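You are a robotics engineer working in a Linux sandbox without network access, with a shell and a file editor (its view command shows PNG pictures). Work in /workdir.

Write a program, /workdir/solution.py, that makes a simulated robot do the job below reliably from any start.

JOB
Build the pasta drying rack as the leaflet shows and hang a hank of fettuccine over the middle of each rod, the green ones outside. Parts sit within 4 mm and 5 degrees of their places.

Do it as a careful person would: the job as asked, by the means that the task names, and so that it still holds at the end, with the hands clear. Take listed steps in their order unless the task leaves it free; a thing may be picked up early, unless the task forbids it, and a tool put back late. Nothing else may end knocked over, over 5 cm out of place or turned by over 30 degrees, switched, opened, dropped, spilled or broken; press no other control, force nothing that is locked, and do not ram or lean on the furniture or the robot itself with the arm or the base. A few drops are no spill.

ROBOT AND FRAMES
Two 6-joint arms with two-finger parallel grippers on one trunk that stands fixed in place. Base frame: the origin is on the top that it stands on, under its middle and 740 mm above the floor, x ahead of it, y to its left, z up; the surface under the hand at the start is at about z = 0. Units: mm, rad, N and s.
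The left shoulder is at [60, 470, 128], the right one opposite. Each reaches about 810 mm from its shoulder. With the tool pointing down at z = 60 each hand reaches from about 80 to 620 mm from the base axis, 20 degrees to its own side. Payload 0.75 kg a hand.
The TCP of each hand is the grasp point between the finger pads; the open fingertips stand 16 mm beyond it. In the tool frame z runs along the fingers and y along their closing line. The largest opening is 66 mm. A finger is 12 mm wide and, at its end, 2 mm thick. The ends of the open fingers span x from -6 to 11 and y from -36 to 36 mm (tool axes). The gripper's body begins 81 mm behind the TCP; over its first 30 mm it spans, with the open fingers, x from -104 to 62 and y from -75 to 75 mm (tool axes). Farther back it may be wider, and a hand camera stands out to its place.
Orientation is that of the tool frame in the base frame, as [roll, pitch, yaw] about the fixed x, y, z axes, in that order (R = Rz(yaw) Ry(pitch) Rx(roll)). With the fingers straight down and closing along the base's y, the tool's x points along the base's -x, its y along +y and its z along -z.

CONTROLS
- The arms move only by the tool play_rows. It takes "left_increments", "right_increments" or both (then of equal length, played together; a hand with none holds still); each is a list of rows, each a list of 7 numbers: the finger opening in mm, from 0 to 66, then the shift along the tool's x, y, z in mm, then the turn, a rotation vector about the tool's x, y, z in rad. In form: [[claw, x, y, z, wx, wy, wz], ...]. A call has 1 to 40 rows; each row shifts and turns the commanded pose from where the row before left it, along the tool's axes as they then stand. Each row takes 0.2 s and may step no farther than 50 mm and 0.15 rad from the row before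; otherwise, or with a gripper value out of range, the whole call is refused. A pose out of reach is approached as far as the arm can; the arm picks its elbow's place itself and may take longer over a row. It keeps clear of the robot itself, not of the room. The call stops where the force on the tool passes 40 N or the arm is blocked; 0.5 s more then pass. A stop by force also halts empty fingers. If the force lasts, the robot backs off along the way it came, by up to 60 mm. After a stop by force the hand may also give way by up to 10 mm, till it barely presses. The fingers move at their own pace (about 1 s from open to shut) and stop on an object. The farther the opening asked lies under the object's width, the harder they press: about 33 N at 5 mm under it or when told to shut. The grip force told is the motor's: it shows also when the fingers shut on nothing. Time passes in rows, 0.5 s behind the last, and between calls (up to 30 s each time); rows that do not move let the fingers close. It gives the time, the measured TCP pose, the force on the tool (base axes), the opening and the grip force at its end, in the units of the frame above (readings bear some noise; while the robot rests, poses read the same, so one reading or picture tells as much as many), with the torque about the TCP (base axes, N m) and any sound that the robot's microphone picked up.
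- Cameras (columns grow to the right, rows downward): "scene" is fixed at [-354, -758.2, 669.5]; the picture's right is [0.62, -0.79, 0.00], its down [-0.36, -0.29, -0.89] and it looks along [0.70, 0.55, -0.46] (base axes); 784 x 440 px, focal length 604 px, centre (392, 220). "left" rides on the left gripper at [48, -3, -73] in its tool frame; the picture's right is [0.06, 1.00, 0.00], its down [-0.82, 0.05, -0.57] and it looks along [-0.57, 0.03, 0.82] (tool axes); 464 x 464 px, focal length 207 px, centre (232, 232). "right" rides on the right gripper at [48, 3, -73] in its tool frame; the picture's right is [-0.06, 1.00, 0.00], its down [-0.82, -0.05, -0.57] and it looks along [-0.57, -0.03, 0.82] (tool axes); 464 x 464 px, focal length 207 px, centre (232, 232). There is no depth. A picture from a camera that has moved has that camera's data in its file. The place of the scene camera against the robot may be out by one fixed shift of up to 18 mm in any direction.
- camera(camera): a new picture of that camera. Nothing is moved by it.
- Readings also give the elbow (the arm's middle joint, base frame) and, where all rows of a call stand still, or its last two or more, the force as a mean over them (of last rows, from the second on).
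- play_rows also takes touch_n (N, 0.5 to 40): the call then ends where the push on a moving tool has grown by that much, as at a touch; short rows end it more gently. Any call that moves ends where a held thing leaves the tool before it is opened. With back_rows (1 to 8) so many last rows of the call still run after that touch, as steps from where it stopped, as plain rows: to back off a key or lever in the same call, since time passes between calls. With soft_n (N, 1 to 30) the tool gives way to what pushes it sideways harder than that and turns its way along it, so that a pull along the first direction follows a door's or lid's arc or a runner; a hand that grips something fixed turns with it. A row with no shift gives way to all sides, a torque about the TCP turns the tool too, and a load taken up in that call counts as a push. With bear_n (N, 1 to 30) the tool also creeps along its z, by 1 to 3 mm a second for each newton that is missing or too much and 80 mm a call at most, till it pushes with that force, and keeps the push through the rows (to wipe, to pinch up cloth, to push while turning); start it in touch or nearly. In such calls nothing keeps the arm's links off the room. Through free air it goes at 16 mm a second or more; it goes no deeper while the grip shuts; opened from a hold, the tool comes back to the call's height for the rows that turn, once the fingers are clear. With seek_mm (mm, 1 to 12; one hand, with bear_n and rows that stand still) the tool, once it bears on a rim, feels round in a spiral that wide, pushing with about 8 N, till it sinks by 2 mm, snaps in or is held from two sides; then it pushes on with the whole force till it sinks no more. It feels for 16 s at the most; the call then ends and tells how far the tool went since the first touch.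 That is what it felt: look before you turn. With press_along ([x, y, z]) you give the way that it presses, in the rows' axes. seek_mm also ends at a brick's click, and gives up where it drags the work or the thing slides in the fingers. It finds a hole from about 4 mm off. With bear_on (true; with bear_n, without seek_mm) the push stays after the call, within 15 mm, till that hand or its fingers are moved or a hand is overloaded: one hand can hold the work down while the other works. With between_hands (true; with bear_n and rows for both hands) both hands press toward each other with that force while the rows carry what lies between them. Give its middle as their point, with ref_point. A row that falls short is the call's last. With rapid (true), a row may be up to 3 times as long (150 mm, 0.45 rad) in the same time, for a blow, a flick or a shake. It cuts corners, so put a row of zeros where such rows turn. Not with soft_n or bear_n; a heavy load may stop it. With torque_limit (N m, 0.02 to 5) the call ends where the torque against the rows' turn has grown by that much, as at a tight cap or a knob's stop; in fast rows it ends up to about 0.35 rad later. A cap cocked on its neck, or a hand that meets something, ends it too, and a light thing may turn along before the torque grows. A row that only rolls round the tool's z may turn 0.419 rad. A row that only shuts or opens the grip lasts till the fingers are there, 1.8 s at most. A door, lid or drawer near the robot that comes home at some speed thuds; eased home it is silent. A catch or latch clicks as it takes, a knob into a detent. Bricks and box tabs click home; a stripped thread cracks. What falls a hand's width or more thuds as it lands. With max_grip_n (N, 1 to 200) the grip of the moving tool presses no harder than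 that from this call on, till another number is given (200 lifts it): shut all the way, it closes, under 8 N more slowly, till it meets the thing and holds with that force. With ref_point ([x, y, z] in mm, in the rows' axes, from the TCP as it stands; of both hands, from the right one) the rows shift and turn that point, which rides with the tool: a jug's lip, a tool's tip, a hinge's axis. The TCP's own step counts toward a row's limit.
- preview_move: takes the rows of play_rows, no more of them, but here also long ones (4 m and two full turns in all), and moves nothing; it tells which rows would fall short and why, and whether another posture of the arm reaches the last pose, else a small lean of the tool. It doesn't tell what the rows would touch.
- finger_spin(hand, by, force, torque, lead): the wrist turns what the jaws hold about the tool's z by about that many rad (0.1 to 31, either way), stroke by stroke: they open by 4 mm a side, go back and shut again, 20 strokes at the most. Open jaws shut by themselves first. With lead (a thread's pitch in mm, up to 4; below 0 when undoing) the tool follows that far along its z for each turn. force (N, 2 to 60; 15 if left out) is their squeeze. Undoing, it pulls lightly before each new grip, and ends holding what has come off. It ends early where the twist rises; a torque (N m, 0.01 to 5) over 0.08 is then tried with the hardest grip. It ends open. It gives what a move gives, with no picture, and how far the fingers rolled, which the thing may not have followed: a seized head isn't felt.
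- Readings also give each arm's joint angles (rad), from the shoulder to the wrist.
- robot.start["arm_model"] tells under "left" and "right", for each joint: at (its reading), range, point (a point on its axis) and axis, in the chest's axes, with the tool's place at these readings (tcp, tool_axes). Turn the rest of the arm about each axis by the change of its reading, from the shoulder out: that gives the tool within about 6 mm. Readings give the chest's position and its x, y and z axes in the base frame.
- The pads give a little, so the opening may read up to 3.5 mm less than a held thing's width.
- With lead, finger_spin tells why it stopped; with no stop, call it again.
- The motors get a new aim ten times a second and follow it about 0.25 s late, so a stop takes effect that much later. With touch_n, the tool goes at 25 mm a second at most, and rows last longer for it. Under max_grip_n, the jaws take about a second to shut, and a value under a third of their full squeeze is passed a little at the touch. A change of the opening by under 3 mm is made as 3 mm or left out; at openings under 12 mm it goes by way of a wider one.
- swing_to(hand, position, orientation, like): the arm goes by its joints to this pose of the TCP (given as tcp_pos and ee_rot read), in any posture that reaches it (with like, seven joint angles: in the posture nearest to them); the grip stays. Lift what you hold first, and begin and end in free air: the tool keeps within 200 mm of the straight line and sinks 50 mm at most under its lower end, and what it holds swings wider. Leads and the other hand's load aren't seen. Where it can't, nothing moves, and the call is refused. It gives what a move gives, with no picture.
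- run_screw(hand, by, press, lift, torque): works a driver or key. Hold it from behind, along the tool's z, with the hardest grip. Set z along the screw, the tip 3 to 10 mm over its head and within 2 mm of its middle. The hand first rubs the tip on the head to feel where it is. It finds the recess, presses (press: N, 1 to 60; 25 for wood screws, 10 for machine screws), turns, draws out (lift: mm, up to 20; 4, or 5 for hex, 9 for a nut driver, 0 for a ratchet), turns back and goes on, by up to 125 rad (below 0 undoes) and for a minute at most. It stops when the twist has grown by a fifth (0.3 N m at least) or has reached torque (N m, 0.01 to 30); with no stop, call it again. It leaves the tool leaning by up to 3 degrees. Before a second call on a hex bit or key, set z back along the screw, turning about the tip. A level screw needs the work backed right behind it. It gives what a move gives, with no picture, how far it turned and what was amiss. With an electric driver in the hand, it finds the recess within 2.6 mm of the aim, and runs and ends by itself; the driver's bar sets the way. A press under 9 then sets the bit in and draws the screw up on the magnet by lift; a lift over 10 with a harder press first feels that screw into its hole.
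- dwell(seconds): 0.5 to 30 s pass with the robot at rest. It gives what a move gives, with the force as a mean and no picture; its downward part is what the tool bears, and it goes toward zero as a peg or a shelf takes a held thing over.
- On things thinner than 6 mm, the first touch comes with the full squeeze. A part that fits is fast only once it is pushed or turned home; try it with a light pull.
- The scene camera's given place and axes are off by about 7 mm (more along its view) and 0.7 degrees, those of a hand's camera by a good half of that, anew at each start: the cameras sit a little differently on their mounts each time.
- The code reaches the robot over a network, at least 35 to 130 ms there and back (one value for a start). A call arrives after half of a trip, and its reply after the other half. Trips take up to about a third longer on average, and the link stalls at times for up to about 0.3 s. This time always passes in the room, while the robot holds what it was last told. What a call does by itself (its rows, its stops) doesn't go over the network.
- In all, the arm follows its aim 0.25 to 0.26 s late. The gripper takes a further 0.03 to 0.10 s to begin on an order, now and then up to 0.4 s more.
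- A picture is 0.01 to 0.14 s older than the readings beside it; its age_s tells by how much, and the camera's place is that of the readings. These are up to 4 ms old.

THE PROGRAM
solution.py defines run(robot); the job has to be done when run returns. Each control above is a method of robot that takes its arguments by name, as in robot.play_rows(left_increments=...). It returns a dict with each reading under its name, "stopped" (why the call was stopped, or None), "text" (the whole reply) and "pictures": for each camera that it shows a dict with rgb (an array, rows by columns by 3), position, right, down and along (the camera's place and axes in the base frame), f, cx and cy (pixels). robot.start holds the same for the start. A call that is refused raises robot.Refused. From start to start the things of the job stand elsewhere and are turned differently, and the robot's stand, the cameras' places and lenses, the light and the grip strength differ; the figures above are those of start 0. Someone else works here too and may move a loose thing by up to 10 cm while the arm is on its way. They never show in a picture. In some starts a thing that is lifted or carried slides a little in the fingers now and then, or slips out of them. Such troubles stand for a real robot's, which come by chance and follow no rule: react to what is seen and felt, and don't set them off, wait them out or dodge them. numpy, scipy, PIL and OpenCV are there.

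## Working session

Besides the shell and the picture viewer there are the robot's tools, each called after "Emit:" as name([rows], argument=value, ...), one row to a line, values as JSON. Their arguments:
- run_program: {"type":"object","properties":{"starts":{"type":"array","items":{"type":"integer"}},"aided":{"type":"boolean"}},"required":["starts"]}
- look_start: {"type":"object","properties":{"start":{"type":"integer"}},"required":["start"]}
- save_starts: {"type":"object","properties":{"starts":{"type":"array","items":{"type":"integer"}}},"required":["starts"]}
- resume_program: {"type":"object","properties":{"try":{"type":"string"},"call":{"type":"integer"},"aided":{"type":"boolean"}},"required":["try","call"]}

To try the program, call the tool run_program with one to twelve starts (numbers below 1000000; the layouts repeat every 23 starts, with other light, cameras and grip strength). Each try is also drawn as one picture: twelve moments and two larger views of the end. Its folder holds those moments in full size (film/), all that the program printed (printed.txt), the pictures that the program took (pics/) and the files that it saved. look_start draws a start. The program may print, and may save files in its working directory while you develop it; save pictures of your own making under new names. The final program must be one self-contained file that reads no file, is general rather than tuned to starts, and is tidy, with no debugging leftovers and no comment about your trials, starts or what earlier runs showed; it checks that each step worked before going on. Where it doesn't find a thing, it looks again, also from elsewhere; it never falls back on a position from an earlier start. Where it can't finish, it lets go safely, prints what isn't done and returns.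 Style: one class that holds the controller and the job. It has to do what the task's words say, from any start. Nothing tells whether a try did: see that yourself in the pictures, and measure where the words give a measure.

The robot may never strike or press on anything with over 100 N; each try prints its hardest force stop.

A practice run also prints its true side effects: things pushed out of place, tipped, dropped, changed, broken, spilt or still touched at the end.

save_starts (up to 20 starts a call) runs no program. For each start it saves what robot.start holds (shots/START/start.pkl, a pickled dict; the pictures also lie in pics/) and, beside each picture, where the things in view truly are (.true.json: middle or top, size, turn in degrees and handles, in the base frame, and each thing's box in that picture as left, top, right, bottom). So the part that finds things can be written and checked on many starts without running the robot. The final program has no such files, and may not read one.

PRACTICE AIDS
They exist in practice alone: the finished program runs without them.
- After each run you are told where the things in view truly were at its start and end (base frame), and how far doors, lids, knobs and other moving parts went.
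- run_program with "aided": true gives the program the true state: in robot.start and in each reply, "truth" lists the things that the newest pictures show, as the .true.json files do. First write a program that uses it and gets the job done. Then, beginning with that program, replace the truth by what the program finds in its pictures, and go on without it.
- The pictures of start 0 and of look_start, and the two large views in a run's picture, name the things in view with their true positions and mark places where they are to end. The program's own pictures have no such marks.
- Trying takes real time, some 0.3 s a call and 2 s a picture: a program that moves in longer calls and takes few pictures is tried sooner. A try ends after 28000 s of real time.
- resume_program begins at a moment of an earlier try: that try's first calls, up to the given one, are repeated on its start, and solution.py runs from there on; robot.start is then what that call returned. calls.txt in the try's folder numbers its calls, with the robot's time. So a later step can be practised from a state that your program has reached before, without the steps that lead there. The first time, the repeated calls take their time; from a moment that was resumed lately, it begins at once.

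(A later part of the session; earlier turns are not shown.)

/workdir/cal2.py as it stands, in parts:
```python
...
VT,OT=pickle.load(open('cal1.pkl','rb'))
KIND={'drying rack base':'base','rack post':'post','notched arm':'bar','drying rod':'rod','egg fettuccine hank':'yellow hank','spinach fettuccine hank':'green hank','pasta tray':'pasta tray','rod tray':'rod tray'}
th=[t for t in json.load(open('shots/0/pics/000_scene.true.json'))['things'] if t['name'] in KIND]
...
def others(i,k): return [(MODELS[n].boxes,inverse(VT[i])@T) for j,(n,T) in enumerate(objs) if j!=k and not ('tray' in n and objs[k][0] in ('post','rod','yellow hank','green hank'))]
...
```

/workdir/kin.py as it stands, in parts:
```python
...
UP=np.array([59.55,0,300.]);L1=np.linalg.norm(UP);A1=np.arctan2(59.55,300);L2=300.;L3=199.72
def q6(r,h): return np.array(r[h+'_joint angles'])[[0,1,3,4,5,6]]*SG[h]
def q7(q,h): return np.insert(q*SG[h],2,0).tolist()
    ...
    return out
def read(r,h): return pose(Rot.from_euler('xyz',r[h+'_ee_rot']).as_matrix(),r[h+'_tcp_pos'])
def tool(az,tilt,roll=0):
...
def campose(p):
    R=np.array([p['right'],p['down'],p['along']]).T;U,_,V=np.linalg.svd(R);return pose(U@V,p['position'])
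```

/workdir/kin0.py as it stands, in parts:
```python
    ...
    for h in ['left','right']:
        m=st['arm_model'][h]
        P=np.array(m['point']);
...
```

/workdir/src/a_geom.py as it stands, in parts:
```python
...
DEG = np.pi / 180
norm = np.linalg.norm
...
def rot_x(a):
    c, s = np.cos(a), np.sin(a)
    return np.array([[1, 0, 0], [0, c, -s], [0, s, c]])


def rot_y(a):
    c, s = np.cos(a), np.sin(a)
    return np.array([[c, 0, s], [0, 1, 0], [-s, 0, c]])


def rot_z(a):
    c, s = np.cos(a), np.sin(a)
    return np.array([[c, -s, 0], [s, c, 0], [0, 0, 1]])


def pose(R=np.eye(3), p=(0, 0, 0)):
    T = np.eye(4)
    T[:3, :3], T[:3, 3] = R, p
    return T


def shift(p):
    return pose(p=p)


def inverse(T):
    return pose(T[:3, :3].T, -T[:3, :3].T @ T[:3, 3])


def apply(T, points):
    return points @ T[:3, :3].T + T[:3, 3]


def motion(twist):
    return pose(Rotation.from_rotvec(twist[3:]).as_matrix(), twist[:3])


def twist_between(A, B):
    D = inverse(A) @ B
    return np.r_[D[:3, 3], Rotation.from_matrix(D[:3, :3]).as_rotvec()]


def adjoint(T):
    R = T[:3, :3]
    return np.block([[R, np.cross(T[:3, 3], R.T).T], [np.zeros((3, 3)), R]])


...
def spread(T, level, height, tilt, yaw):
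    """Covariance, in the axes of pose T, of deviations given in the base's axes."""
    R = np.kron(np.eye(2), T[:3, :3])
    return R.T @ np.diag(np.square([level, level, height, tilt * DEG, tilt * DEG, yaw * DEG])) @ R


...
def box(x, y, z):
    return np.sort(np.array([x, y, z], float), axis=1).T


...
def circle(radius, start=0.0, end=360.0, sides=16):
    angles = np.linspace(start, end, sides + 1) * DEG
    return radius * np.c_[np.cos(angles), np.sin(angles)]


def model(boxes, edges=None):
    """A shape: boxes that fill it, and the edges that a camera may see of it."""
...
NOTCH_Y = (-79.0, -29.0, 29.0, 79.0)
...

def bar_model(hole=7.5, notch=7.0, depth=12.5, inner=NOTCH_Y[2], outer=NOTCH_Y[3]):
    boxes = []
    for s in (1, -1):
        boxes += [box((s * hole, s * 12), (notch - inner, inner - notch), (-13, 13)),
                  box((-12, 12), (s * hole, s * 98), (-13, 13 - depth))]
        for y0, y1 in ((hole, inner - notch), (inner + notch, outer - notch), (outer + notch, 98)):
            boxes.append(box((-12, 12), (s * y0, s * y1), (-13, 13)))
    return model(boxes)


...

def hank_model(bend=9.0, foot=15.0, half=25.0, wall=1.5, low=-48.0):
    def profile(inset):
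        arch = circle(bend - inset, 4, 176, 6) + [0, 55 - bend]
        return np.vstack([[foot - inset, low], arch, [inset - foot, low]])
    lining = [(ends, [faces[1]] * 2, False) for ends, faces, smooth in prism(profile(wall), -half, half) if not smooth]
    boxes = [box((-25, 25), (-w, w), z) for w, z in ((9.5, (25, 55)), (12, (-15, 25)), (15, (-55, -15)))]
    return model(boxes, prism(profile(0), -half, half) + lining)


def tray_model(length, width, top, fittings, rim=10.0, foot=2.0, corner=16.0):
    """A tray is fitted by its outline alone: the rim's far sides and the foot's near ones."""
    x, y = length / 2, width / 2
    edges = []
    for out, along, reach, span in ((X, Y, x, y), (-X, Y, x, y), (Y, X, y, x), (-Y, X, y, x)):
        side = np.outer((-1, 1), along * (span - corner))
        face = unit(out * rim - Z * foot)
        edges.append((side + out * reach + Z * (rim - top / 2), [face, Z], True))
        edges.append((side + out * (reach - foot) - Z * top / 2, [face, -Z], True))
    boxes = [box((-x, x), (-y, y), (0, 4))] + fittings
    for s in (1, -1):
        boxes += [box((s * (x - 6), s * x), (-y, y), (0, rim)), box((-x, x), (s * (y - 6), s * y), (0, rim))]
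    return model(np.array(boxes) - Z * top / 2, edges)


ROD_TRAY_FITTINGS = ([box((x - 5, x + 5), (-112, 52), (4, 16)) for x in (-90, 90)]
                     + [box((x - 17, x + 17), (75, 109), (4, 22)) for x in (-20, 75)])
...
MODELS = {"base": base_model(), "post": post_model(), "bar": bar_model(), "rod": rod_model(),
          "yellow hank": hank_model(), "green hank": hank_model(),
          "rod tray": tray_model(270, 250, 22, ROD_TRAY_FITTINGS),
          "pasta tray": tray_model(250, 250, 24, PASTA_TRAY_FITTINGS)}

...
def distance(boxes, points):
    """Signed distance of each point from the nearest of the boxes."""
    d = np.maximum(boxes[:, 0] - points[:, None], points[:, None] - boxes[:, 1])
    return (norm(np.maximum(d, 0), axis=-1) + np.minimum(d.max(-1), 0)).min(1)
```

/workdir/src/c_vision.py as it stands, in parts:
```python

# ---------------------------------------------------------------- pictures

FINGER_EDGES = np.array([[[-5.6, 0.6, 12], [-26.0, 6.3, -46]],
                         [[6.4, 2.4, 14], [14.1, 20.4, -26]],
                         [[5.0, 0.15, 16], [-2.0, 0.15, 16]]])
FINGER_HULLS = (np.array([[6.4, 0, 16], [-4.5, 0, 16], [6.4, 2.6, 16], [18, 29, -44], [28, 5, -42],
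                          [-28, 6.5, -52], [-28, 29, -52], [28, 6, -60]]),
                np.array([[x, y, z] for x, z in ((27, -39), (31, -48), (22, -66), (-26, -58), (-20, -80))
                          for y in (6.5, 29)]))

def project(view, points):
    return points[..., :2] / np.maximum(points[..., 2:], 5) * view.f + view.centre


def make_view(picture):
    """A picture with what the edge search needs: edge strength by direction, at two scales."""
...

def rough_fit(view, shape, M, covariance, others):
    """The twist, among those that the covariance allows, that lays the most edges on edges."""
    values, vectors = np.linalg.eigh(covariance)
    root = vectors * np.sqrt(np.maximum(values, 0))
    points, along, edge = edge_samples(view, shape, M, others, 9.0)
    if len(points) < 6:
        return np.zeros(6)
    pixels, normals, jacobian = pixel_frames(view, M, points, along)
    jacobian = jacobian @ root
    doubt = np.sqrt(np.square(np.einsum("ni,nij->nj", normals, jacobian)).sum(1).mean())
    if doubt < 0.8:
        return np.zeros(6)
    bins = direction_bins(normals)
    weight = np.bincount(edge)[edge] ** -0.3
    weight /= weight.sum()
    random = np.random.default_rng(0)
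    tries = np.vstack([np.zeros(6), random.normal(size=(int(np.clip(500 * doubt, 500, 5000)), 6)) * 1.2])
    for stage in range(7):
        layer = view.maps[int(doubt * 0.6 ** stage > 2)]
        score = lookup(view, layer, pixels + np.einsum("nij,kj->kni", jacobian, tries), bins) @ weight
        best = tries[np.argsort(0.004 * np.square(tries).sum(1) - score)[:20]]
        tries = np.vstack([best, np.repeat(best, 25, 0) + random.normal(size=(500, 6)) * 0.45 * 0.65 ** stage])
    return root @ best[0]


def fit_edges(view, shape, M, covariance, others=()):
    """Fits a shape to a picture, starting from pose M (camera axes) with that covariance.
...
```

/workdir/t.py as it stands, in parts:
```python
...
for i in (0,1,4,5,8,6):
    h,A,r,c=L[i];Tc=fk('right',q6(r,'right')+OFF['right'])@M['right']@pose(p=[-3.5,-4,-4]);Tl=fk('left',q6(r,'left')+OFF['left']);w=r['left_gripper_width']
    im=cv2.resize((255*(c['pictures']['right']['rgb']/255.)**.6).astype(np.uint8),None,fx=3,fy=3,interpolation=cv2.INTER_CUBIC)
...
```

View /workdir/v/a.png

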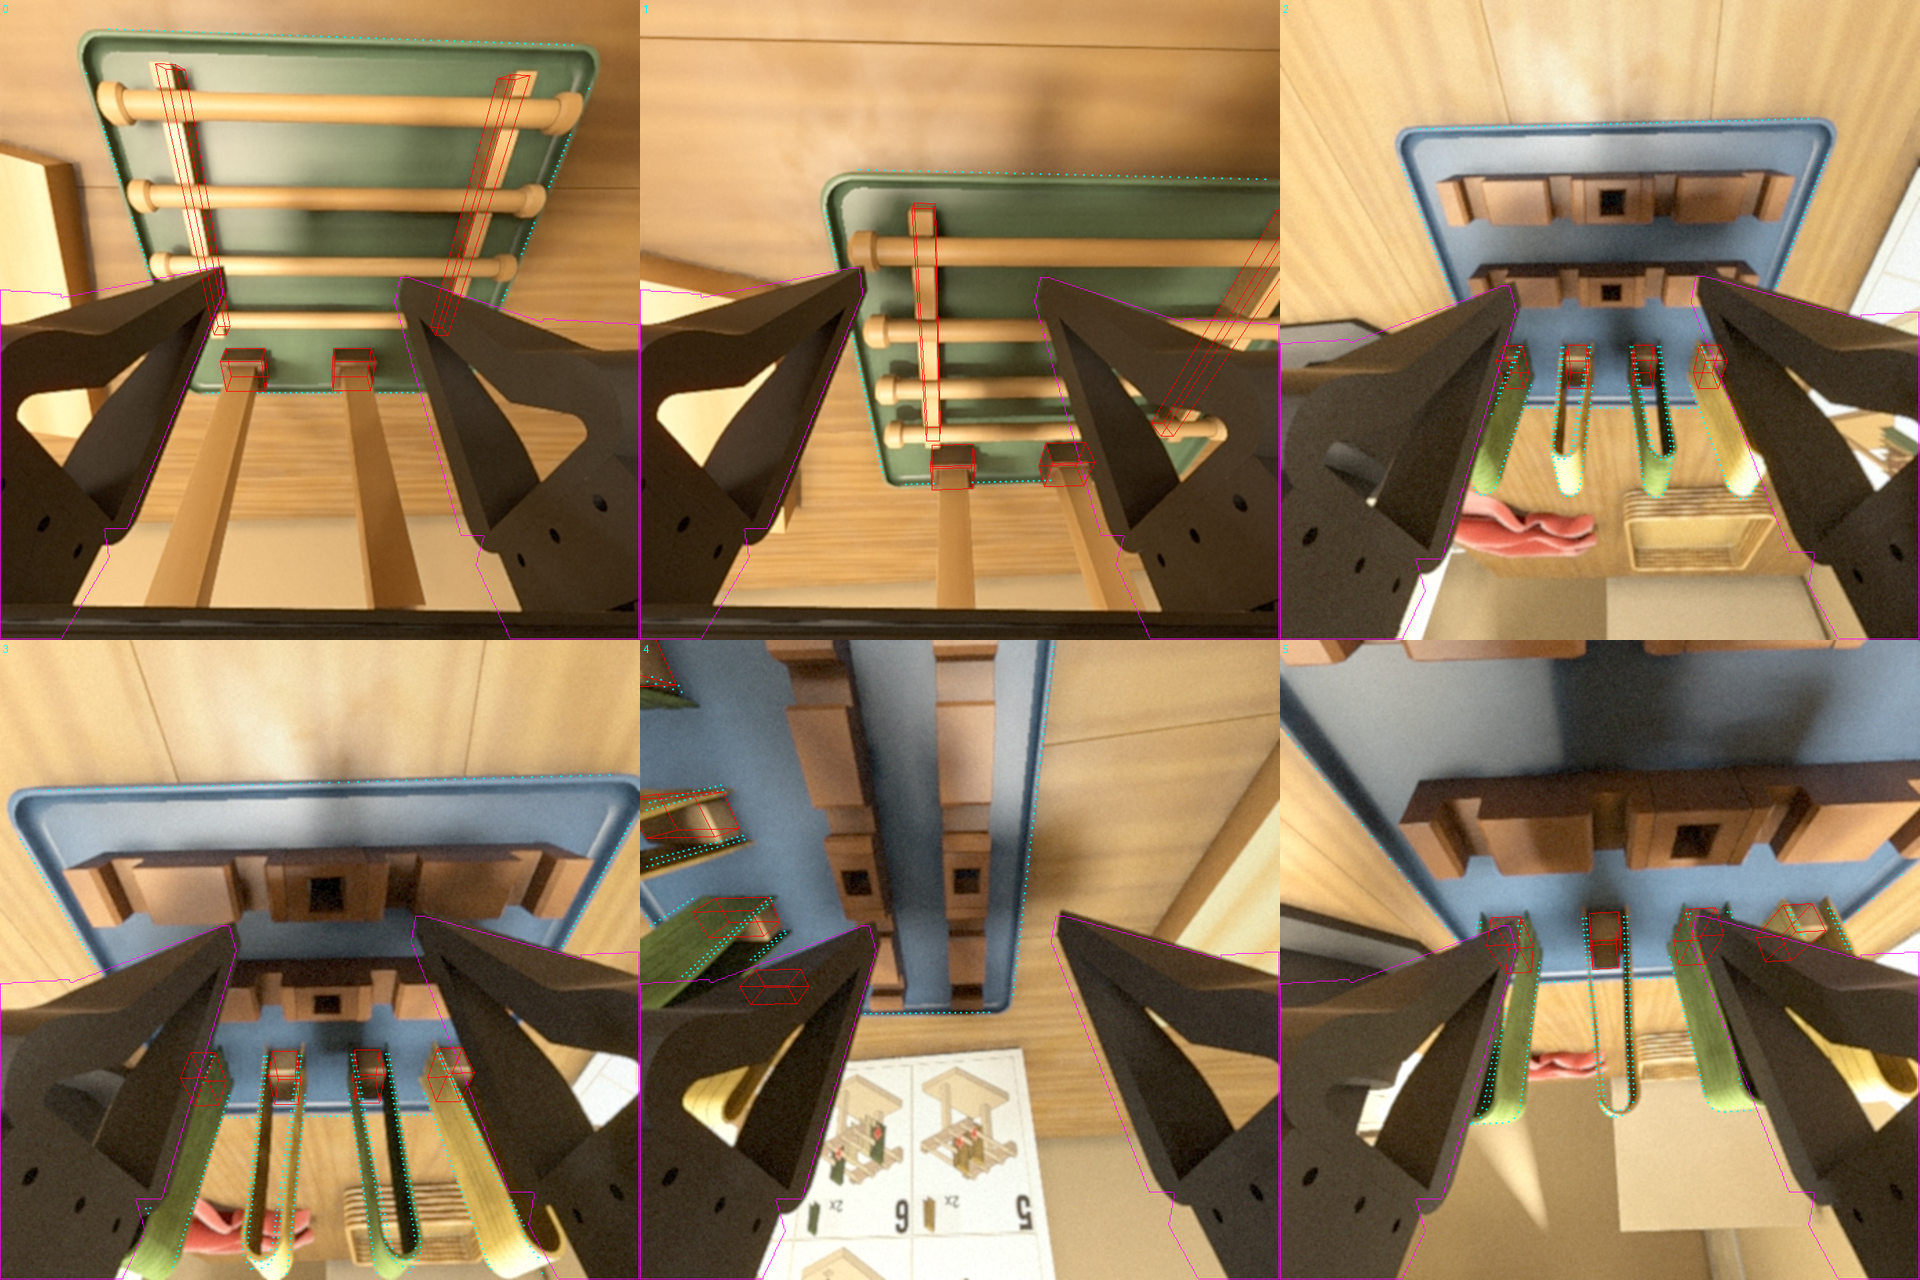

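```bash
cd /workdir && python3 - <<'EOF'
s=open('src/a_geom.py').read()
s=s.replace("box((x - 5, x + 5), (-112, 52), (4, 16)) for x in (-90, 90)","box((x - 5, x + 5), (-115, 54), (4, 16)) for x in (-95, 95)")
s=s.replace("def bar_model(hole=7.5, notch=7.0, depth=12.5, inner=NOTCH_Y[2], outer=NOTCH_Y[3])","def bar_model(hole=7.4, notch=7.0, depth=12.3, inner=NOTCH_Y[2], outer=NOTCH_Y[3])")
s=s.replace("rim=10.0, foot=2.0","rim=9.0, foot=2.5").replace("bend=9.0, foot=15.0","bend=8.7, foot=15.0")
open('src/a_geom.py','w').write(s)
s=open('src/c_vision.py').read()
s=s.replace("""[6.4, 2.6, 16], [18, 29, -44], [28, 5, -42],
                          [-28, 6.5, -52], [-28, 29, -52], [28, 6, -60]]),
                np.array([[x, y, z] for x, z in ((27, -39), (31, -48), (22, -66), (-26, -58), (-20, -80))
                          for y in (6.5, 29)]))""","""[6.4, 2.6, 16], [17, 28, -44], [26, 6, -44],
                          [-29, 6.8, -54], [-29, 29, -54], [26, 7, -60]]),
                np.array([[x, y, z] for x, z in ((25, -41), (30, -49), (22, -66), (-24, -58), (-20, -80))
                          for y in (8.5, 29)]))""")
open('src/c_vision.py','w').write(s)
EOF
cat > src/b_arm.py <<'EOF'


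# ---------------------------------------------------------------- the arms

UPPER_ARM = np.array([59.55, 0, 300])
FOREARM, HAND = 300.0, 199.72
JOINT_AXES = (Z, Y, Y, Z, Y, Z)
JOINT_TURNS = (rot_z, rot_y, rot_y, rot_z, rot_y, rot_z)
JOINT_LOW = np.array([-2.0, -1.5, 0.45, -2.9, 0.3, -2.9])
JOINT_HIGH = np.array([2.0, 1.17, 2.85, 2.9, 2.0, 2.9])


def chain(shoulder, q):
    """The tool's pose, the joints' axes and places, and the links' orientations."""
    R, p = np.eye(3), shoulder
    axes, places, links = [], [], []
    for turn, axis, angle, link in zip(JOINT_TURNS, JOINT_AXES, q, (0 * Z, UPPER_ARM, 0 * Z, FOREARM * Z, 0 * Z, HAND * Z)):
        axes.append(R @ axis)
        places.append(p)
        R = R @ turn(angle)
        p = p + R @ link
        links.append(R)
    return pose(R, p), np.array(axes), np.array(places), links


def forward(shoulder, q):
    return chain(shoulder, q)[0]


def joint_twists(shoulder, q):
    _, axes, places, _ = chain(shoulder, q)
    return np.vstack([np.cross(places, axes).T, axes.T])


def gravity_torques(shoulder, q):
    """Roughly the torque (N m) that the arm's own weight puts on each joint."""
    T, axes, places, _ = chain(shoulder, q)
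    weights = ((2, 8.0, (places[1] + places[2]) / 2), (4, 9.0, (places[2] + places[4]) / 2),
               (6, 8.0, (places[4] + T[:3, 3]) / 2))
    return sum((np.arange(6) < joints) * -force * np.cross(axes, at - places)[:, 2]
               for joints, force, at in weights) / 1000


def solve(shoulder, T):
    """Joint angles (elbow up, wrist bent down) for a tool pose, or None if out of reach."""
    wrist = T[:3, 3] - HAND * T[:3, 2] - shoulder
    upper, lean = norm(UPPER_ARM), np.arctan2(UPPER_ARM[0], UPPER_ARM[2])
    cosine = (wrist @ wrist - upper ** 2 - FOREARM ** 2) / (2 * upper * FOREARM)
    if abs(cosine) > 1:
        return None
    bend, waist = np.arccos(cosine), np.arctan2(wrist[1], wrist[0])
    lift = (np.arctan2(norm(wrist[:2]), wrist[2]) - lean
            - np.arctan2(FOREARM * np.sin(bend), upper + FOREARM * cosine))
    W = (rot_z(waist) @ rot_y(lift + bend + lean)).T @ T[:3, :3]
    q = np.array([waist, lift, bend + lean, np.arctan2(W[1, 2], W[0, 2]),
                  np.arccos(np.clip(W[2, 2], -1, 1)), np.arctan2(W[2, 1], -W[2, 0])])
    return q if (q > JOINT_LOW).all() and (q < JOINT_HIGH).all() else None


def strain(q):
    """Zero in an easy posture; grows near full stretch, a straight wrist and the joints' ends."""
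    room = np.minimum(q - JOINT_LOW, JOINT_HIGH - q) / [0.3, 0.2, 0.45, 0.5, 0.55, 0.4]
    return np.square(np.maximum(1 - room, 0)).sum()


def beads(a, b, radius, end_radius=None):
    """Balls (x, y, z, radius) strung from a to b."""
    a, b = np.r_[a, radius], np.r_[b, end_radius or radius]
    return np.linspace(a, b, int(norm(b[:3] - a[:3]) / (0.55 * (a[3] + b[3]))) + 2)


def finger_balls():
    rows = []
    for z, x0, x1, gap, radius in ((14.7, -3.5, 5, 0, 1.3), (11, -4, 5, 0.4, 1.8), (6, -5, 5, 0.9, 2.7),
                                   (0, -6, 5, 1.5, 3.8), (-8, -7.5, 6, 2.3, 5.4), (-18, -9, 7.5, 3.3, 7.4),
                                   (-31, -11, 11, 4.6, 10), (-47, -15, 17, 6, 12), (-66, -10, 11, 7, 12)):
        rows.append(beads((x0, gap + radius, z), (x1, gap + radius, z), radius))
    return np.vstack(rows)


FINGER_BALLS = finger_balls()
BODY_BALLS = np.vstack([beads((x, -63, -90), (x, 63, -90), 13) for x in (-5, 8)]
                       + [beads((25, 0, -86), (51, 0, -83), 8, 13)]
                       + [beads((-40, y, -122), (-86, y, -120), 21) for y in (-8, 8)]
                       + [beads((0, y, -125), (0, y, -200), 30) for y in (-8, 8)])
TRUNK_BALLS = beads((0, 0, 10), (-25, 0, 170), 62, 45)


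def gripper_balls(opening):
    finger = FINGER_BALLS + [0, opening / 2, 0, 0]
    return np.vstack([finger, finger * [1, -1, 1, 1], BODY_BALLS])


def moved(T, balls):
    return np.c_[apply(T, balls[:, :3]), balls[:, 3]]


def link_balls(shoulder, q):
    _, _, places, links = chain(shoulder, q)
    knee = shoulder + links[1][:, 2] * UPPER_ARM[2]
    return np.vstack([beads(shoulder, knee, 38), beads(knee, places[2], 48), beads(places[2], places[4], 40)])


def foot_balls(shoulder):
    plate = [[*(shoulder[:2] + at), 0, 25] for at in circle(85.0, sides=20)]
    return np.vstack([beads(shoulder * [1, 1, 0.2], shoulder, 68, 60), plate])


def part_balls(shape):
    """Small balls along the edges of a shape's boxes, for the clearance of a carried part."""
    corners = [np.meshgrid(*[np.linspace(lo + 1, hi - 1, int((hi - lo) / 11) + 2) for lo, hi in b.T]) for b in shape.boxes]
    points = np.vstack([np.stack(c, -1).reshape(-1, 3) for c in corners])
    points = points[np.unique(np.rint(points / 7), axis=0, return_index=True)[1]]
    return np.c_[points, np.ones(len(points))]


def gap_between(balls, others):
    d = np.square(balls[:, :3]).sum(1)[:, None] + np.square(others[:, :3]).sum(1) - 2 * balls[:, :3] @ others[:, :3].T
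    return (np.sqrt(np.maximum(d, 0)) - balls[:, 3:] - others[:, 3]).min()


def gap_to_solids(balls, solids, far=60.0):
    """The least gap between the balls and the (boxes, pose) solids, up to `far`."""
    gap = far
    for boxes, T in solids:
        local = (balls[:, :3] - T[:3, 3]) @ T[:3, :3]
        outside = np.maximum(boxes[:, 0].min(0) - local, local - boxes[:, 1].max(0)).max(1) - balls[:, 3]
        near = outside < gap
        if near.any():
            gap = min(gap, (distance(boxes, local[near]) - balls[near, 3]).min())
    return gap


# ---------------------------------------------------------------- grasps

def grasp(point, turn, lean, flip, width, spare, cost, depth=8.0, roll=0.0):
    """A grasp in the part's axes. The tool comes from above, turned about the part's z and
    leaning about its closing line; `point` lies `depth` beyond the TCP, between the fingertips."""
    R = rot_x(roll * DEG) @ rot_z(turn * DEG) @ rot_y((180 - lean) * DEG) @ rot_z(flip * np.pi)
    return Record(tool=pose(R, point) @ shift(-depth * Z), width=width, opening=min(width + spare, 66.0), cost=cost)


def list_grasps(kind):
    ways = [(lean, flip) for lean in (0, 15, 30, 45, 60, 75, 90) for flip in (0, 1)]
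    found = []
    if kind == "post":
        for lean, flip in ways:
            for z in {0: (55,), 15: (55,), 30: (45, 30), 45: (30, 5), 60: (20, -15), 75: (10, -20), 90: (10, -20)}[lean]:
                found += [grasp(z * Z, turn, lean, flip, 22, 20, abs(lean - 30) / 60 + 0.3 * flip + z / 500, 7)
                          for turn in (0, 90, 180, 270)]
    elif kind == "bar":
        for lean, flip in ways[:10]:
            found += [grasp(3 * Z, turn, lean, flip, 24, 16, lean / 60 + 0.3 * flip) for turn in (90, 270)]
            found += [grasp(10 * Z, turn, lean, flip, 44, 7, 0.8 + lean / 60 + 0.3 * flip, 10) for turn in (0, 180)]
    elif kind == "rod":
        for lean, flip in ways[:10]:
            found += [grasp(0 * Z, turn, lean, flip, 12, 16, (lean + abs(roll)) / 60 + 0.3 * flip, 6, roll)
                      for turn in (0, 180) for roll in (-30, -15, 0, 15, 30)]
    else:
        for lean, flip in ways:
            found += [grasp(40 * Z, turn, lean, flip, 18, 16, abs(lean - 15) / 90 + 0.3 * flip) for turn in (0, 180)]
            found += [grasp(50 * Z, turn, lean, flip, 50, 16, 1.2 + lean / 90 + 0.3 * flip) for turn in (90, 270)]
    return found


def twins(kind):
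    """The turns that map a part onto itself."""
    turns = [rot_z(a * DEG) for a in ((0, 90, 180, 270) if kind == "post" else (0, 180))]
    if kind == "rod":
        turns = [R @ rot_x(a * DEG) for R in turns for a in range(-60, 61, 15)]
    return [pose(R) for R in turns]
EOF
cat > src/d_core.py <<'EOF'


# ---------------------------------------------------------------- the job

class Trouble(Exception):
    """A step did not go as it should."""


class RackBuilder:
    """Holds the estimate of the scene, drives the arms and does the job."""

    OFFSET_SD = np.array([1.2, 1.2, 1.2, 2.5, 3.0, 4.0]) * DEG
    SAG_SD = np.array([0, 0.002, 0.003, 0.01, 0.02, 0])
    SLACK_SD = np.array([0.002, 0.002, 0.002, 0.004, 0.003, 0.004])
    MOUNT_SD = np.array([3, 3, 5, 0.005, 0.005, 0.005])

    def __init__(self, robot):
        self.robot = robot
        self.parts = []
        self.covariance = np.zeros((0, 0))
        self.hands = [self.make_hand(name, robot.start) for name in ("left", "right")]
        self.read(robot.start)
        for hand in self.hands:
            hand.command = hand.reading.copy()

    def make_hand(self, name, start):
        joints = start["arm_model"][name]
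        camera = start["pictures"][name]
        axes = Rotation.from_matrix(np.array([camera["right"], camera["down"], camera["along"]]).T).as_matrix()
        sign = np.sign(joints["axis"][0][2])
        return Record(
            name=name, shoulder=np.add(start["chest position"], joints["point"][1]),
            signs=np.array([sign, 1, 1, sign, 1, sign]), reading=None, command=None, width=66.0, claw=66.0,
            mount=inverse(self.reported_pose(name, start)) @ pose(axes, camera["position"]),
            errors=np.zeros((3, 6)), load=None,
            lead=np.array([[-2, -14, -8, -2, -6, -3], [2, 7, 6, 2, 4, 3]]) / 1000,
            slot=self.add_states(np.diag(np.r_[self.OFFSET_SD, self.SAG_SD, self.SLACK_SD, self.MOUNT_SD] ** 2)))

    def other(self, hand):
        return self.hands[hand is self.hands[0]]

    # ------------------------------------------------------------ the estimate

    def add_states(self, covariance):
        n = len(self.covariance)
        self.covariance = np.pad(self.covariance, (0, len(covariance)))
        self.covariance[n:, n:] = covariance
        return np.arange(n, len(self.covariance))

    def add_part(self, kind, T, covariance):
        part = Record(kind=kind, shape=MODELS[kind], pose=T, holder=None, seat=None, quality=None,
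                      slot=self.add_states(covariance))
        self.parts.append(part)
        return part

    def reset(self, part, T, covariance, holder=None):
        """Starts a part's estimate anew at pose T, fixed to the room or to a hand."""
        if part.holder:
            part.holder.load = None
        part.holder = holder
        part.pose = inverse(self.tool(holder)) @ T if holder else T
        if holder:
            holder.load = part
        self.covariance[part.slot] = 0
        self.covariance[:, part.slot] = 0
        self.loosen(part, covariance)

    def loosen(self, part, covariance):
        self.covariance[np.ix_(part.slot, part.slot)] += covariance

    @staticmethod
    def reported_pose(name, reply):
        return pose(Rotation.from_euler("xyz", reply[name + "_ee_rot"]).as_matrix(), reply[name + "_tcp_pos"])

    def read(self, reply):
        """Takes in a reply's readings. The further a joint went, the less is known of its slack."""
        for hand in self.hands:
            q = np.delete(reply[hand.name + "_joint angles"], 2) * hand.signs
            T = forward(hand.shoulder, q)
            scale = np.array([0.15, 0.15, 0.15, 0.001, 0.001, 0.001])
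            J = adjoint(inverse(T)) @ joint_twists(hand.shoulder, q) / scale[:, None]
            miss = twist_between(T, self.reported_pose(hand.name, reply)) / scale
            q += np.linalg.solve(J.T @ J + np.eye(6) / 0.0008 ** 2, J.T @ miss)
            if hand.reading is not None:
                keep = 0.98 * np.exp(-np.abs(q - hand.reading) / 0.15 - norm(q - hand.reading) / 0.5)
                slack = hand.slot[12:18]
                hand.errors[2] *= keep
                self.covariance[slack] *= keep[:, None]
                self.covariance[:, slack] *= keep
                self.covariance[slack, slack] += (1 - keep ** 2) * self.SLACK_SD ** 2
            hand.reading, hand.width = q, reply[hand.name + "_gripper_width"]

    def joint_error(self, hand, q):
        return hand.errors[0] + hand.errors[1] * gravity_torques(hand.shoulder, q) + hand.errors[2]

    def joints(self, hand):
        return hand.reading + self.joint_error(hand, hand.reading)

    def tool(self, hand):
        return forward(hand.shoulder, self.joints(hand))

    def where(self, part):
        return self.tool(part.holder) @ part.pose if part.holder else part.pose

    def tool_jacobian(self, hand):
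        twists = joint_twists(hand.shoulder, self.joints(hand))
        J = np.zeros((6, len(self.covariance)))
        J[:, hand.slot[:18]] = np.hstack([twists, twists * gravity_torques(hand.shoulder, hand.reading), twists])
        return J

    def camera_jacobian(self, hand):
        J = self.tool_jacobian(hand)
        J[:, hand.slot[18:]] = adjoint(self.tool(hand) @ hand.mount)
        return J

    def part_jacobian(self, part):
        J = self.tool_jacobian(part.holder) if part.holder else np.zeros((6, len(self.covariance)))
        J[:, part.slot] = adjoint(self.where(part))
        return J

    def update(self, A, fit, floor):
        """Kalman update by an edge fit; A maps the states to the fitted twist."""
        damping = np.linalg.inv(np.eye(6) + fit.information @ floor)
        information, evidence = damping @ fit.information, damping @ fit.evidence
        PA = self.covariance @ A.T
        gain = PA @ np.linalg.inv(np.eye(6) + information @ A @ PA)
        step = gain @ evidence
        self.covariance -= gain @ information @ PA.T
        self.covariance = (self.covariance + self.covariance.T) / 2
        for hand in self.hands:
            hand.errors += step[hand.slot[:18]].reshape(3, 6)
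            hand.mount = hand.mount @ motion(step[hand.slot[18:]])
        for part in self.parts:
            part.pose = part.pose @ motion(step[part.slot])

    # ------------------------------------------------------------ looking

    def mask_robot(self, view, hand, camera, opening):
        """Marks in the view's depth image what the hand's own fingers and the other arm hide."""
        view.depth[:] = np.inf
        balls = moved(inverse(camera), self.arm_balls(self.other(hand)))
        balls = balls[balls[:, 2] > 30]
        for ball in balls[np.argsort(-balls[:, 2])]:
            u, v = np.rint(project(view, ball[:3])).astype(int).tolist()
            size = view.f * (ball[3] + 1) * norm(ball[:3]) / ball[2] ** 2 + 1.5
            cv2.circle(view.depth, (u, v), int(round(size)), float(ball[2] - ball[3]), -1)
        for hull in FINGER_HULLS:
            for side in (1, -1):
                points = apply(inverse(hand.mount), (hull + Y * opening / 2) * [1, side, 1])
                outline = cv2.convexHull(np.rint(project(view, points)).astype(np.int32))
                cv2.fillConvexPoly(view.depth, outline, 0)
                cv2.polylines(view.depth, [outline], True, 0, 5)
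        rail = project(view, apply(inverse(hand.mount), np.array([17.0, 0, -75])))
        view.depth[max(int(rail[1]) - 12, 380):] = 0

    def fit_fingers(self, view, hand):
        """Finds where the camera sits on the hand from the outline of the empty fingers."""
        ends = FINGER_EDGES + Y * hand.width / 2
        shape = model([box((0, 1), (0, 1), (0, 1))], [(e, [Z, -Z], False) for e in np.vstack([ends, ends * [1, -1, 1]])])
        M = inverse(hand.mount)
        A = np.zeros((6, len(self.covariance)))
        A[:, hand.slot[18:]] = -adjoint(hand.mount)
        fit = fit_edges(view, shape, M, A @ self.covariance @ A.T)
        if fit and fit.quality > 0.5:
            self.update(A, fit, np.diag([0.3, 0.1, 0.3, 0.003, 0.003, 0.003]) ** 2)

    def occluders(self, part, camera):
        back = inverse(camera)
        T = self.where(part)
        solids = []
        for thing in self.parts:
            if thing is not part:
                U = self.where(thing)
                sight, at = T[:3, 3] - camera[:3, 3], U[:3, 3] - camera[:3, 3]
                aside = at - sight * np.clip(at @ sight / (sight @ sight), 0, 1)
                if norm(aside) < thing.shape.radius + part.shape.radius:
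                    solids.append((thing.shape.boxes, back @ U))
        return solids

    def measure(self, view, hand, part, least=0.55):
        """Fits one part to a view and, if the fit is good, updates the estimate by it."""
        camera, T = self.tool(hand) @ hand.mount, self.where(part)
        A = adjoint(inverse(T)) @ (self.part_jacobian(part) - self.camera_jacobian(hand))
        fit = fit_edges(view, part.shape, inverse(camera) @ T, A @ self.covariance @ A.T, self.occluders(part, camera))
        view.fits.append((part, fit))
        if fit is None or fit.count < 12:
            return None
        if fit.quality >= least:
            floor = (1.5, 0.012) if "tray" in part.kind else (0.5, 0.006) if "hank" in part.kind else (0.08, 0.001)
            self.update(A, fit, np.diag(np.repeat(floor, 3)) ** 2)
        part.quality = fit.quality
        return fit.quality

    def look(self, hand, calibrate=False):
        """Takes a picture with a hand's camera and fits all known parts to it, sure ones first."""
        view = make_view(self.robot.camera(camera=hand.name)["pictures"][hand.name])
        view.fits = []
        if calibrate:
            self.fit_fingers(view, hand)
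        camera = self.tool(hand) @ hand.mount
        self.mask_robot(view, hand, camera, hand.width)
        for part in self.parts:
            part.quality = None
        near = [part for part in self.parts if norm(self.where(part)[:3, 3] - camera[:3, 3]) < 520]
        for part in sorted(near, key=lambda p: (np.trace(self.covariance[np.ix_(p.slot[:3], p.slot[:3])]) > 4,
                                                p.kind != "base", -p.shape.radius)):
            self.measure(view, hand, part)
        view.camera = self.tool(hand) @ hand.mount
        return view

    # ------------------------------------------------------------ clearance

    def arm_balls(self, hand):
        q = self.joints(hand)
        return np.vstack([link_balls(hand.shoulder, q), foot_balls(hand.shoulder),
                          moved(forward(hand.shoulder, q), gripper_balls(hand.width))])

    def solids(self, but=()):
        return [(part.shape.boxes, self.where(part)) for part in self.parts if all(part is not b for b in but)]

    def clearance_test(self, hand, opening, solids, carried=None, alone=False):
        """A function that gives the arm's least gap to the room in a posture."""
        own = gripper_balls(opening)
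        if carried is not None:
            own = np.vstack([own, carried])
        robot = np.vstack([TRUNK_BALLS, foot_balls(self.other(hand).shoulder) if alone else self.arm_balls(self.other(hand))])
        foot = foot_balls(hand.shoulder)

        def gap(q):
            tool = moved(forward(hand.shoulder, q), own)
            balls = np.vstack([tool, link_balls(hand.shoulder, q)])
            return min(gap_to_solids(balls, solids), (balls[:, 2] - balls[:, 3]).min(),
                       gap_between(balls, robot) - 12, gap_between(tool, foot))
        return gap

    def clearance_now(self, hand):
        load = hand.load
        return self.clearance_test(hand, max(hand.claw, hand.width), self.solids(but=[load]),
                                   moved(load.pose, part_balls(load.shape)) if load else None)

    def route(self, hand, goal):
        """A collision-free way in joint space from where the arm is to the goal, or None."""
        start, gap = self.joints(hand), self.clearance_now(hand)
        reach = np.array([550, 550, 400, 200, 220, 120])
        ends = [(q, min(gap(q), 22) - 2) for q in (start, goal)]
        known = {}

        def free(a, b):
            key = a.tobytes() + b.tobytes()
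            if key not in known:
                path = np.linspace(a, b, int(norm((b - a) * reach) / 18) + 2)
                order = np.argsort(np.arange(len(path)) * 0.618 % 1)
                known[key] = all(gap(q) > min([20] + [g + 0.12 * norm((q - end) * reach) for end, g in ends])
                                 for q in path[order])
            return known[key]

        def raised(q, by):
            straight_up = solve(hand.shoulder, shift(400 * by * Z) @ forward(hand.shoulder, q))
            return [q] if not by else [up for up in (straight_up, q - by * np.eye(6)[1]) if up is not None]

        lifts = (0, 0.1, 0.2, 0.35, 0.5, 0.7)
        for a, b in sorted(((a, b) for a in lifts for b in lifts), key=sum):
            for first in raised(start, a):
                for last in raised(goal, b):
                    if free(start, first) and free(last, goal) and free(first, last):
                        return [first, last, goal]
        random = np.random.default_rng(0)
        for _ in range(300):
            first, last = (np.clip(q + random.normal(size=6) * 0.3 - 0.3 * np.eye(6)[1], JOINT_LOW, JOINT_HIGH)
                           for q in (start, goal))
            if free(start, first) and free(last, goal) and free(first, last):
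                return [first, last, goal]
        return None

    # ------------------------------------------------------------ moving

    def play(self, hand, commands, **options):
        """Sends joint commands, one a row, as the tool's steps between them."""
        for i in range(0, len(commands), 40):
            poses = [forward(hand.shoulder, q) for q in [hand.command, *commands[i:i + 40]]]
            rows = [[float(hand.claw), *twist_between(A, B).tolist()] for A, B in zip(poses, poses[1:])]
            reply = self.robot.play_rows(**{hand.name + "_increments": rows}, **options)
            hand.command = np.array(commands[i:i + 40][-1])
            self.read(reply)
            if reply["stopped"]:
                hand.command = hand.reading.copy()
                raise Trouble(f"the {hand.name} arm was stopped: {reply['stopped']}")

    def follow(self, hand, path, pace, learn=True):
        """Moves through true joint angles at `pace` mm a row. Each joint is led by as much
        as its friction has lately held it back."""
        aims = [hand.reading] + [q - self.joint_error(hand, q) for q in path]
        corners, way = [hand.command], np.zeros(6)
        for before, aim in zip(aims, aims[1:]):
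            way = np.where(np.abs(aim - before) > 0.0004, np.sign(aim - before), 0)
            corners.append(np.where(way, aim + hand.lead[(way > 0) * 1, range(6)], corners[-1]))
        fine = np.vstack([np.linspace(a, b, int(np.abs(b - a).max() / 0.03) + 2) for a, b in zip(corners, corners[1:])])
        poses = [forward(hand.shoulder, q) for q in fine]
        steps = [twist_between(A, B) for A, B in zip(poses, poses[1:])]
        length = np.r_[0, np.cumsum([max(norm(s[:3]), 300 * norm(s[3:]), 200 * np.abs(dq).max(), 1e-9)
                                     for s, dq in zip(steps, np.diff(fine, axis=0))])]
        rows = int(length[-1] / pace) + 1
        strides = np.r_[0.35, 0.7, np.ones(rows - 1), 0.6, 0.3] if rows > 2 else np.ones(rows)
        marks = np.cumsum(strides) / strides.sum() * length[-1]
        self.play(hand, np.array([np.interp(marks, length, column) for column in fine.T]).T)
        if learn:
            for j in np.flatnonzero(way):
                lead = hand.lead[int(way[j] > 0)]
                lead[j] += 0.7 * (np.clip(hand.command[j] - hand.reading[j], -0.035, 0.035) - lead[j])

    def travel(self, hand, goal):
        path = self.route(hand, goal)
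        if path is None:
            raise Trouble(f"no clear way for the {hand.name} arm")
        self.follow(hand, path, 28 if hand.load else 38)

    def glide(self, hand, T, pace=12.0, learn=True):
        """Moves the tool in a straight line to pose T."""
        start = self.tool(hand)
        twist = twist_between(start, T)
        count = int(norm(twist[:3]) / 15) + 1
        path = [solve(hand.shoulder, start @ motion(twist * (i + 1) / count)) for i in range(count)]
        if path[-1] is None:
            raise Trouble(f"the {hand.name} arm cannot reach its aim")
        self.follow(hand, [q for q in path if q is not None], pace, learn)

    def settle(self, hand, T, tolerance, point=0 * Z, tries=5):
        """Glides to T and corrects until `point` (tool axes) is within the tolerance."""
        for _ in range(tries):
            miss = apply(self.tool(hand), point) - apply(T, point)
            if norm(miss * [1, 1, 0.5]) < tolerance and norm(twist_between(self.tool(hand), T)[3:]) < DEG:
                return True
            self.glide(hand, T)
        return False

    def set_fingers(self, hand, opening, **options):
        hand.claw = opening
        self.play(hand, [hand.command], **options)
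EOF
cat > build.sh <<'EOF'
cd /workdir && cat src/a_geom.py src/b_arm.py src/c_vision.py src/d_core.py src/e_*.py src/f_*.py > rack.py 2>/dev/null; python3 -c "import rack"
EOF
cat > dev.py <<'EOF'
"development harness: logging, truth, overlays"
import sys,pickle,time,copy,os
sys.path.insert(0,'/workdir')
from rack import *
import rack
np.set_printoptions(precision=2,suppress=True,linewidth=200)
KIND={'drying rack base':'base','rack post':'post','notched arm':'bar','drying rod':'rod','egg fettuccine hank':'yellow hank','spinach fettuccine hank':'green hank','pasta tray':'pasta tray','rod tray':'rod tray'}
class Tap:
    def __init__(s,robot): s.r=robot;s.start=robot.start;s.n=0;s.log=[];s.last=robot.start;s.Refused=robot.Refused;s.t=0
    def __getattr__(s,name):
        f=getattr(s.r,name)
        def call(**k):
            r=f(**k);s.n+=1;s.last=r;s.t=r.get('time',s.t)
            s.log.append((s.n,name,k,{a:b for a,b in r.items() if a not in('pictures',)}))
            if r.get('stopped') or 'sound' in r['text'] or 'thud' in r['text']: print('  !!',s.n,name,r.get('stopped'),[l for l in r['text'].split('\n') if 'sound' in l or 'thud' in l])
            return r
        return call
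def overlay(b,view,hand,rgb,z=2):
    im=cv2.resize((255*(rgb/255.)**.8).astype(np.uint8),None,fx=z,fy=z,interpolation=cv2.INTER_CUBIC)
    for part,fit in view.fits:
        if fit is None: continue
        M=inverse(view.camera)@b.where(part);U=(project(view,apply(M,fit.points))+.5)*z-.5
        for u,a in zip(U,fit.agree): cv2.circle(im,(int(round(u[0]*16)),int(round(u[1]*16))),14,(0,255,255) if a>.5 else (255,0,0),-1,cv2.LINE_AA,4)
        cv2.putText(im,'%.2f'%fit.quality,tuple(U.mean(0).astype(int).tolist()),0,.5,(255,255,255),1)
    return im
def snapshot(b): return copy.deepcopy(dict(parts=[Record(**{**vars(p),'shape':None,'holder':p.holder and p.holder.name}) for p in b.parts],hands=[Record(**{**vars(h),'load':None}) for h in b.hands],covariance=b.covariance.astype(np.float32)))
def restore(b,s):
    s=copy.deepcopy(s);b.parts=s['parts'];b.hands=s['hands'];b.covariance=s['covariance'].astype(float)
    for p in b.parts:
        p.shape=MODELS[p.kind];p.holder=next((h for h in b.hands if h.name==p.holder),None)
        if p.holder: p.holder.load=p
class Dev(RackBuilder):
    verbose=1
    def __init__(s,robot): s.snaps={};s.nv=0;super().__init__(Tap(robot))
    def look(s,hand,*a,**k):
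        snap=snapshot(s);t=time.time();v=super().look(hand,*a,**k);n=s.robot.n;s.snaps[n]=(hand.name,snap,snapshot(s))
        os.makedirs('ov',exist_ok=True);cv2.imwrite(f'ov/{n:03d}.jpg',overlay(s,v,hand,s.robot.last['pictures'][hand.name]['rgb'])[...,::-1],[1,88])
        if s.verbose: print(f'  look {n} {hand.name[0]}',' '.join(f"{p.kind[:2]}{'*' if p.holder else ''}{int(f.quality*100)}/{f.count}" for p,f in v.fits if f and f.count>=12))
        return v
    def truth(s,kinds,r=None):
        return [(t['name'][:8],t['centre'],t['yaw'],t['tilt']) for t in (r or s.robot.last).get('truth',[]) if KIND.get(t['name']) in kinds]
    def from_truth(s):
        for t in s.robot.start['truth']:
            if t['name'] in KIND and t['tilt']<10:
                T=pose(rot_z(t['yaw']*DEG),t['centre']);s.add_part(KIND[t['name']],T,spread(T,.6,.3,.1 if t['name'].endswith(('base','tray')) else .5,.5))
    def save(s): pickle.dump((s.robot.log,s.snaps),open('dev.pkl','wb'))
EOF
sh build.sh
cat > solution.py <<'EOF'
import sys;sys.path.insert(0,'/workdir')
from dev import *
import traceback
def down(az,lean,p): return pose(rot_z(az*DEG)@rot_y((180-lean)*DEG),p)
def run(robot):
    b=Dev(robot)
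    try: job(b)
    except Exception: traceback.print_exc(file=sys.stdout)
    b.save()
def job(b):
    b.from_truth();L,R=b.hands
    b.look(R,True);b.look(L,True)
    for h,T in ((L,down(-20,0,[290,150,250])),(R,down(20,0,[300,-250,250])),(R,down(70,10,[290,-180,200])),(L,down(-70,10,[290,200,230]))):
        b.travel(h,solve(h.shoulder,T));b.look(h,True)
    for h in b.hands: print(h.name,h.errors[0]/DEG,h.errors[1]*1000,h.mount[:3,3])
    post=[p for p in b.parts if p.kind=='post'][1];base=b.parts[0]
    g=grasp(20*Z,0,45,0,22,20,0,7)
    L.claw=g.opening
    T=post.pose@g.tool
    b.travel(L,solve(L.shoulder,T@shift(-50*Z)));b.look(L)
    T=post.pose@g.tool
    for i in range(4): b.glide(L,T);print('miss',b.tool(L)[:3,3]-T[:3,3],twist_between(T,b.tool(L))[3:]/DEG,L.lead*1000)
    b.look(L)
    b.set_fingers(L,0);print('width',L.width,b.robot.last['left_gripper_force'])
    b.reset(post,post.pose,spread(post.pose,1.5,1.5,2,2),L);b.look(L);print(twist_between(inverse(g.tool),post.pose))
    b.glide(L,shift(45*Z)@b.tool(L));b.loosen(post,spread(post.pose,1,1,1,1));b.look(L);print(twist_between(inverse(g.tool),post.pose))
    def goal(h): return base.pose@pose(rot_z(np.pi/2),(95,0,85+h))
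    b.travel(L,solve(L.shoulder,goal(50)@inverse(post.pose)));b.look(L)
    b.travel(R,solve(R.shoulder,down(110,15,[330,-150,110])));b.look(R)
    tip=-97*Z
    for k in range(3):
        for i in range(4):
            T=goal(28)@inverse(post.pose);b.glide(L,T);print('tip',apply(inverse(goal(24))@b.where(post),tip)-tip,twist_between(goal(24),b.where(post))[3:]/DEG,(L.lead*1000).round().ravel())
        b.look(L);print('   seen',apply(inverse(goal(24))@b.where(post),tip)-tip);b.look(R);print('   seen',apply(inverse(goal(24))@b.where(post),tip)-tip,b.truth(['post']))
    for h in (22,17,10,2,-2):
        b.glide(L,goal(h)@inverse(post.pose),4,False);print(h,'tip',apply(inverse(goal(0))@b.where(post),tip)-tip,b.robot.last['left_ft_force'])
        b.loosen(post,spread(post.pose,.5,.5,.5,.5));b.loosen(base,spread(base.pose,.5,0,0,.2));b.look(R);print('   seen',apply(inverse(goal(0))@b.where(post),tip)-tip,b.truth(['post','base']))
    b.set_fingers(L,g.opening);b.reset(post,b.where(post),spread(post.pose,1.5,1.5,2,2))
    b.glide(L,b.tool(L)@shift(-50*Z));b.look(L);b.look(R);print(twist_between(goal(0),post.pose),b.truth(['post','base']))
EOF
```

```text
(no output)
```

Emit:
run_program(starts=[0], aided=true)

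```text
start 0: the program ran to its end; ended at 20 s after 15 calls; force stops 1, the hardest at 44 N; side effects: dr post0 is still touched; dr post1 is still touched; picture: runs/008_start0/film.png
truly, at the start (base frame, mm): drying rack base middle [363.0, -72.0, 12.0], turned 164.0 degrees; rack post middle [425.0, 217.0, 101.0], turned -91.0 degrees; notched arm middle [333.0, -289.0, 17.0], turned -95.0 degrees; rack post middle [424.0, 122.0, 101.0], turned -91.0 degrees; notched arm middle [327.0, -349.0, 17.0], turned -95.0 degrees; drying rod middle [238.0, 199.0, 22.0], turned -91.0 degrees; spinach fettuccine hank middle [229.0, -428.0, 59.0], turned -95.0 degrees; drying rod middle [281.0, 198.0, 22.0], turned -91.0 degrees; egg fettuccine hank middle [289.0, -434.0, 59.0], turned -95.0 degrees; drying rod middle [324.0, 198.0, 22.0], turned -91.0 degrees; egg fettuccine hank middle [408.0, -445.0, 59.0], turned -95.0 degrees; drying rod middle [367.0, 197.0, 22.0], turned -91.0 degrees; spinach fettuccine hank middle [349.0, -439.0, 59.0], turned -95.0 degrees; pasta tray middle [324.0, -377.0, 12.0], turned -95.0 degrees; rod tray middle [333.0, 198.0, 11.0], turned -91.0 degrees; leaflet middle [616.0, -462.0, 133.0], turned -89.0 degrees
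truly, at the end (base frame, mm): drying rack base middle [363.0, -72.0, 12.0], turned 164.0 degrees; rack post middle [428.0, 201.0, 101.0], turned -91.0 degrees; notched arm middle [333.0, -289.0, 17.0], turned -95.0 degrees; rack post middle [424.0, 121.0, 101.0], turned -91.0 degrees; notched arm middle [327.0, -349.0, 17.0], turned -95.0 degrees; drying rod middle [238.0, 199.0, 22.0], turned -91.0 degrees; spinach fettuccine hank middle [229.0, -428.0, 59.0], turned -95.0 degrees; drying rod middle [281.0, 198.0, 22.0], turned -91.0 degrees; egg fettuccine hank middle [289.0, -434.0, 59.0], turned -95.0 degrees; drying rod middle [324.0, 198.0, 22.0], turned -91.0 degrees; egg fettuccine hank middle [408.0, -445.0, 59.0], turned -95.0 degrees; drying rod middle [367.0, 197.0, 22.0], turned -91.0 degrees; spinach fettuccine hank middle [349.0, -439.0, 59.0], turned -95.0 degrees; rod tray middle [333.0, 198.0, 11.0], turned -91.0 degrees; pasta tray middle [324.0, -377.0, 12.0], turned -95.0 degrees; leaflet middle [616.0, -462.0, 133.0], turned -89.0 degrees
  look 1 r 
  look 2 l ba100/18 ro93/68 ro89/85 ro79/85 ro84/80 ro85/68 po89/46
  look 4 l ba92/100 ro99/99 ro81/96 ro81/85 ro83/79 ro90/69 po88/58
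  look 6 r ba92/123 pa99/66 ba93/105 ba93/115 gr67/41 ye79/63 ye73/53 gr72/61
  look 8 r ba92/114 ro96/28 pa69/35 ro76/24 ro96/19 ro99/18 ba80/84 po72/49 po85/58
  look 10 l ba91/79 ro100/72 ro81/69 ro77/72 ro85/77 ro84/89 po92/79 po90/15
left [ 1.64  0.64 -1.14 -1.5   3.77  5.12] [ 0.   -0.48  0.09  0.53 11.6   0.  ] [ 51.56  -1.69 -80.4 ]
right [-0.29  0.21 -0.44  0.07  0.95  2.87] [ 0.    0.11 -0.59 -0.06  8.05  0.  ] [ 52.46   1.01 -76.32]
  look 12 l ba79/51 ro57/24 ro71/26 ro83/26 ro11/17 po33/142
miss [ 7.71 -2.37 33.2 ] [-2.65 -2.99  0.77] [[ -8.79 -14.    10.3   19.99  -9.55  -3.  ]
 [  2.    28.36  -0.45   2.     4.     3.41]]
miss [ 9.16 -4.74 33.6 ] [-3.02 -3.45  1.08] [[-13.38 -14.    10.3   19.99  -5.48  -3.  ]
 [  2.    33.01  19.71  25.1    4.     2.89]]
  !! 15 play_rows stopped in row 6 (left hand): the force on the tool passed its limit at 44 N (the readings are from after the stop); the commanded pose is now the measured one []
Traceback (most recent call last):
  File "solution.py", line 7, in run
    try: job(b)
         ~~~^^^
  File "solution.py", line 22, in job
    for i in range(4): b.glide(L,T);print('miss',b.tool(L)[:3,3]-T[:3,3],twist_between(T,b.tool(L))[3:]/DEG,L.lead*1000)
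                       ~~~~~~~^^^^^
  File "/workdir/rack.py", line 866, in glide
    self.follow(hand, [q for q in path if q is not None], pace, learn)
    ~~~~~~~~~~~^^^^^^^^^^^^^^^^^^^^^^^^^^^^^^^^^^^^^^^^^^^^^^^^^^^^^^^
  File "/workdir/rack.py", line 846, in follow
    self.play(hand, np.array([np.interp(marks, length, column) for column in fine.T]).T)
    ~~~~~~~~~^^^^^^^^^^^^^^^^^^^^^^^^^^^^^^^^^^^^^^^^^^^^^^^^^^^^^^^^^^^^^^^^^^^^^^^^^^^
  File "/workdir/rack.py", line 828, in play
    raise Trouble(f"the {hand.name} arm was stopped: {reply['stopped']}")
rack.Trouble: the left arm was stopped: stopped in row 6 (left hand): the force on the tool passed its limit at 44 N (the readings are from after the stop); the commanded pose is now the measured one
```

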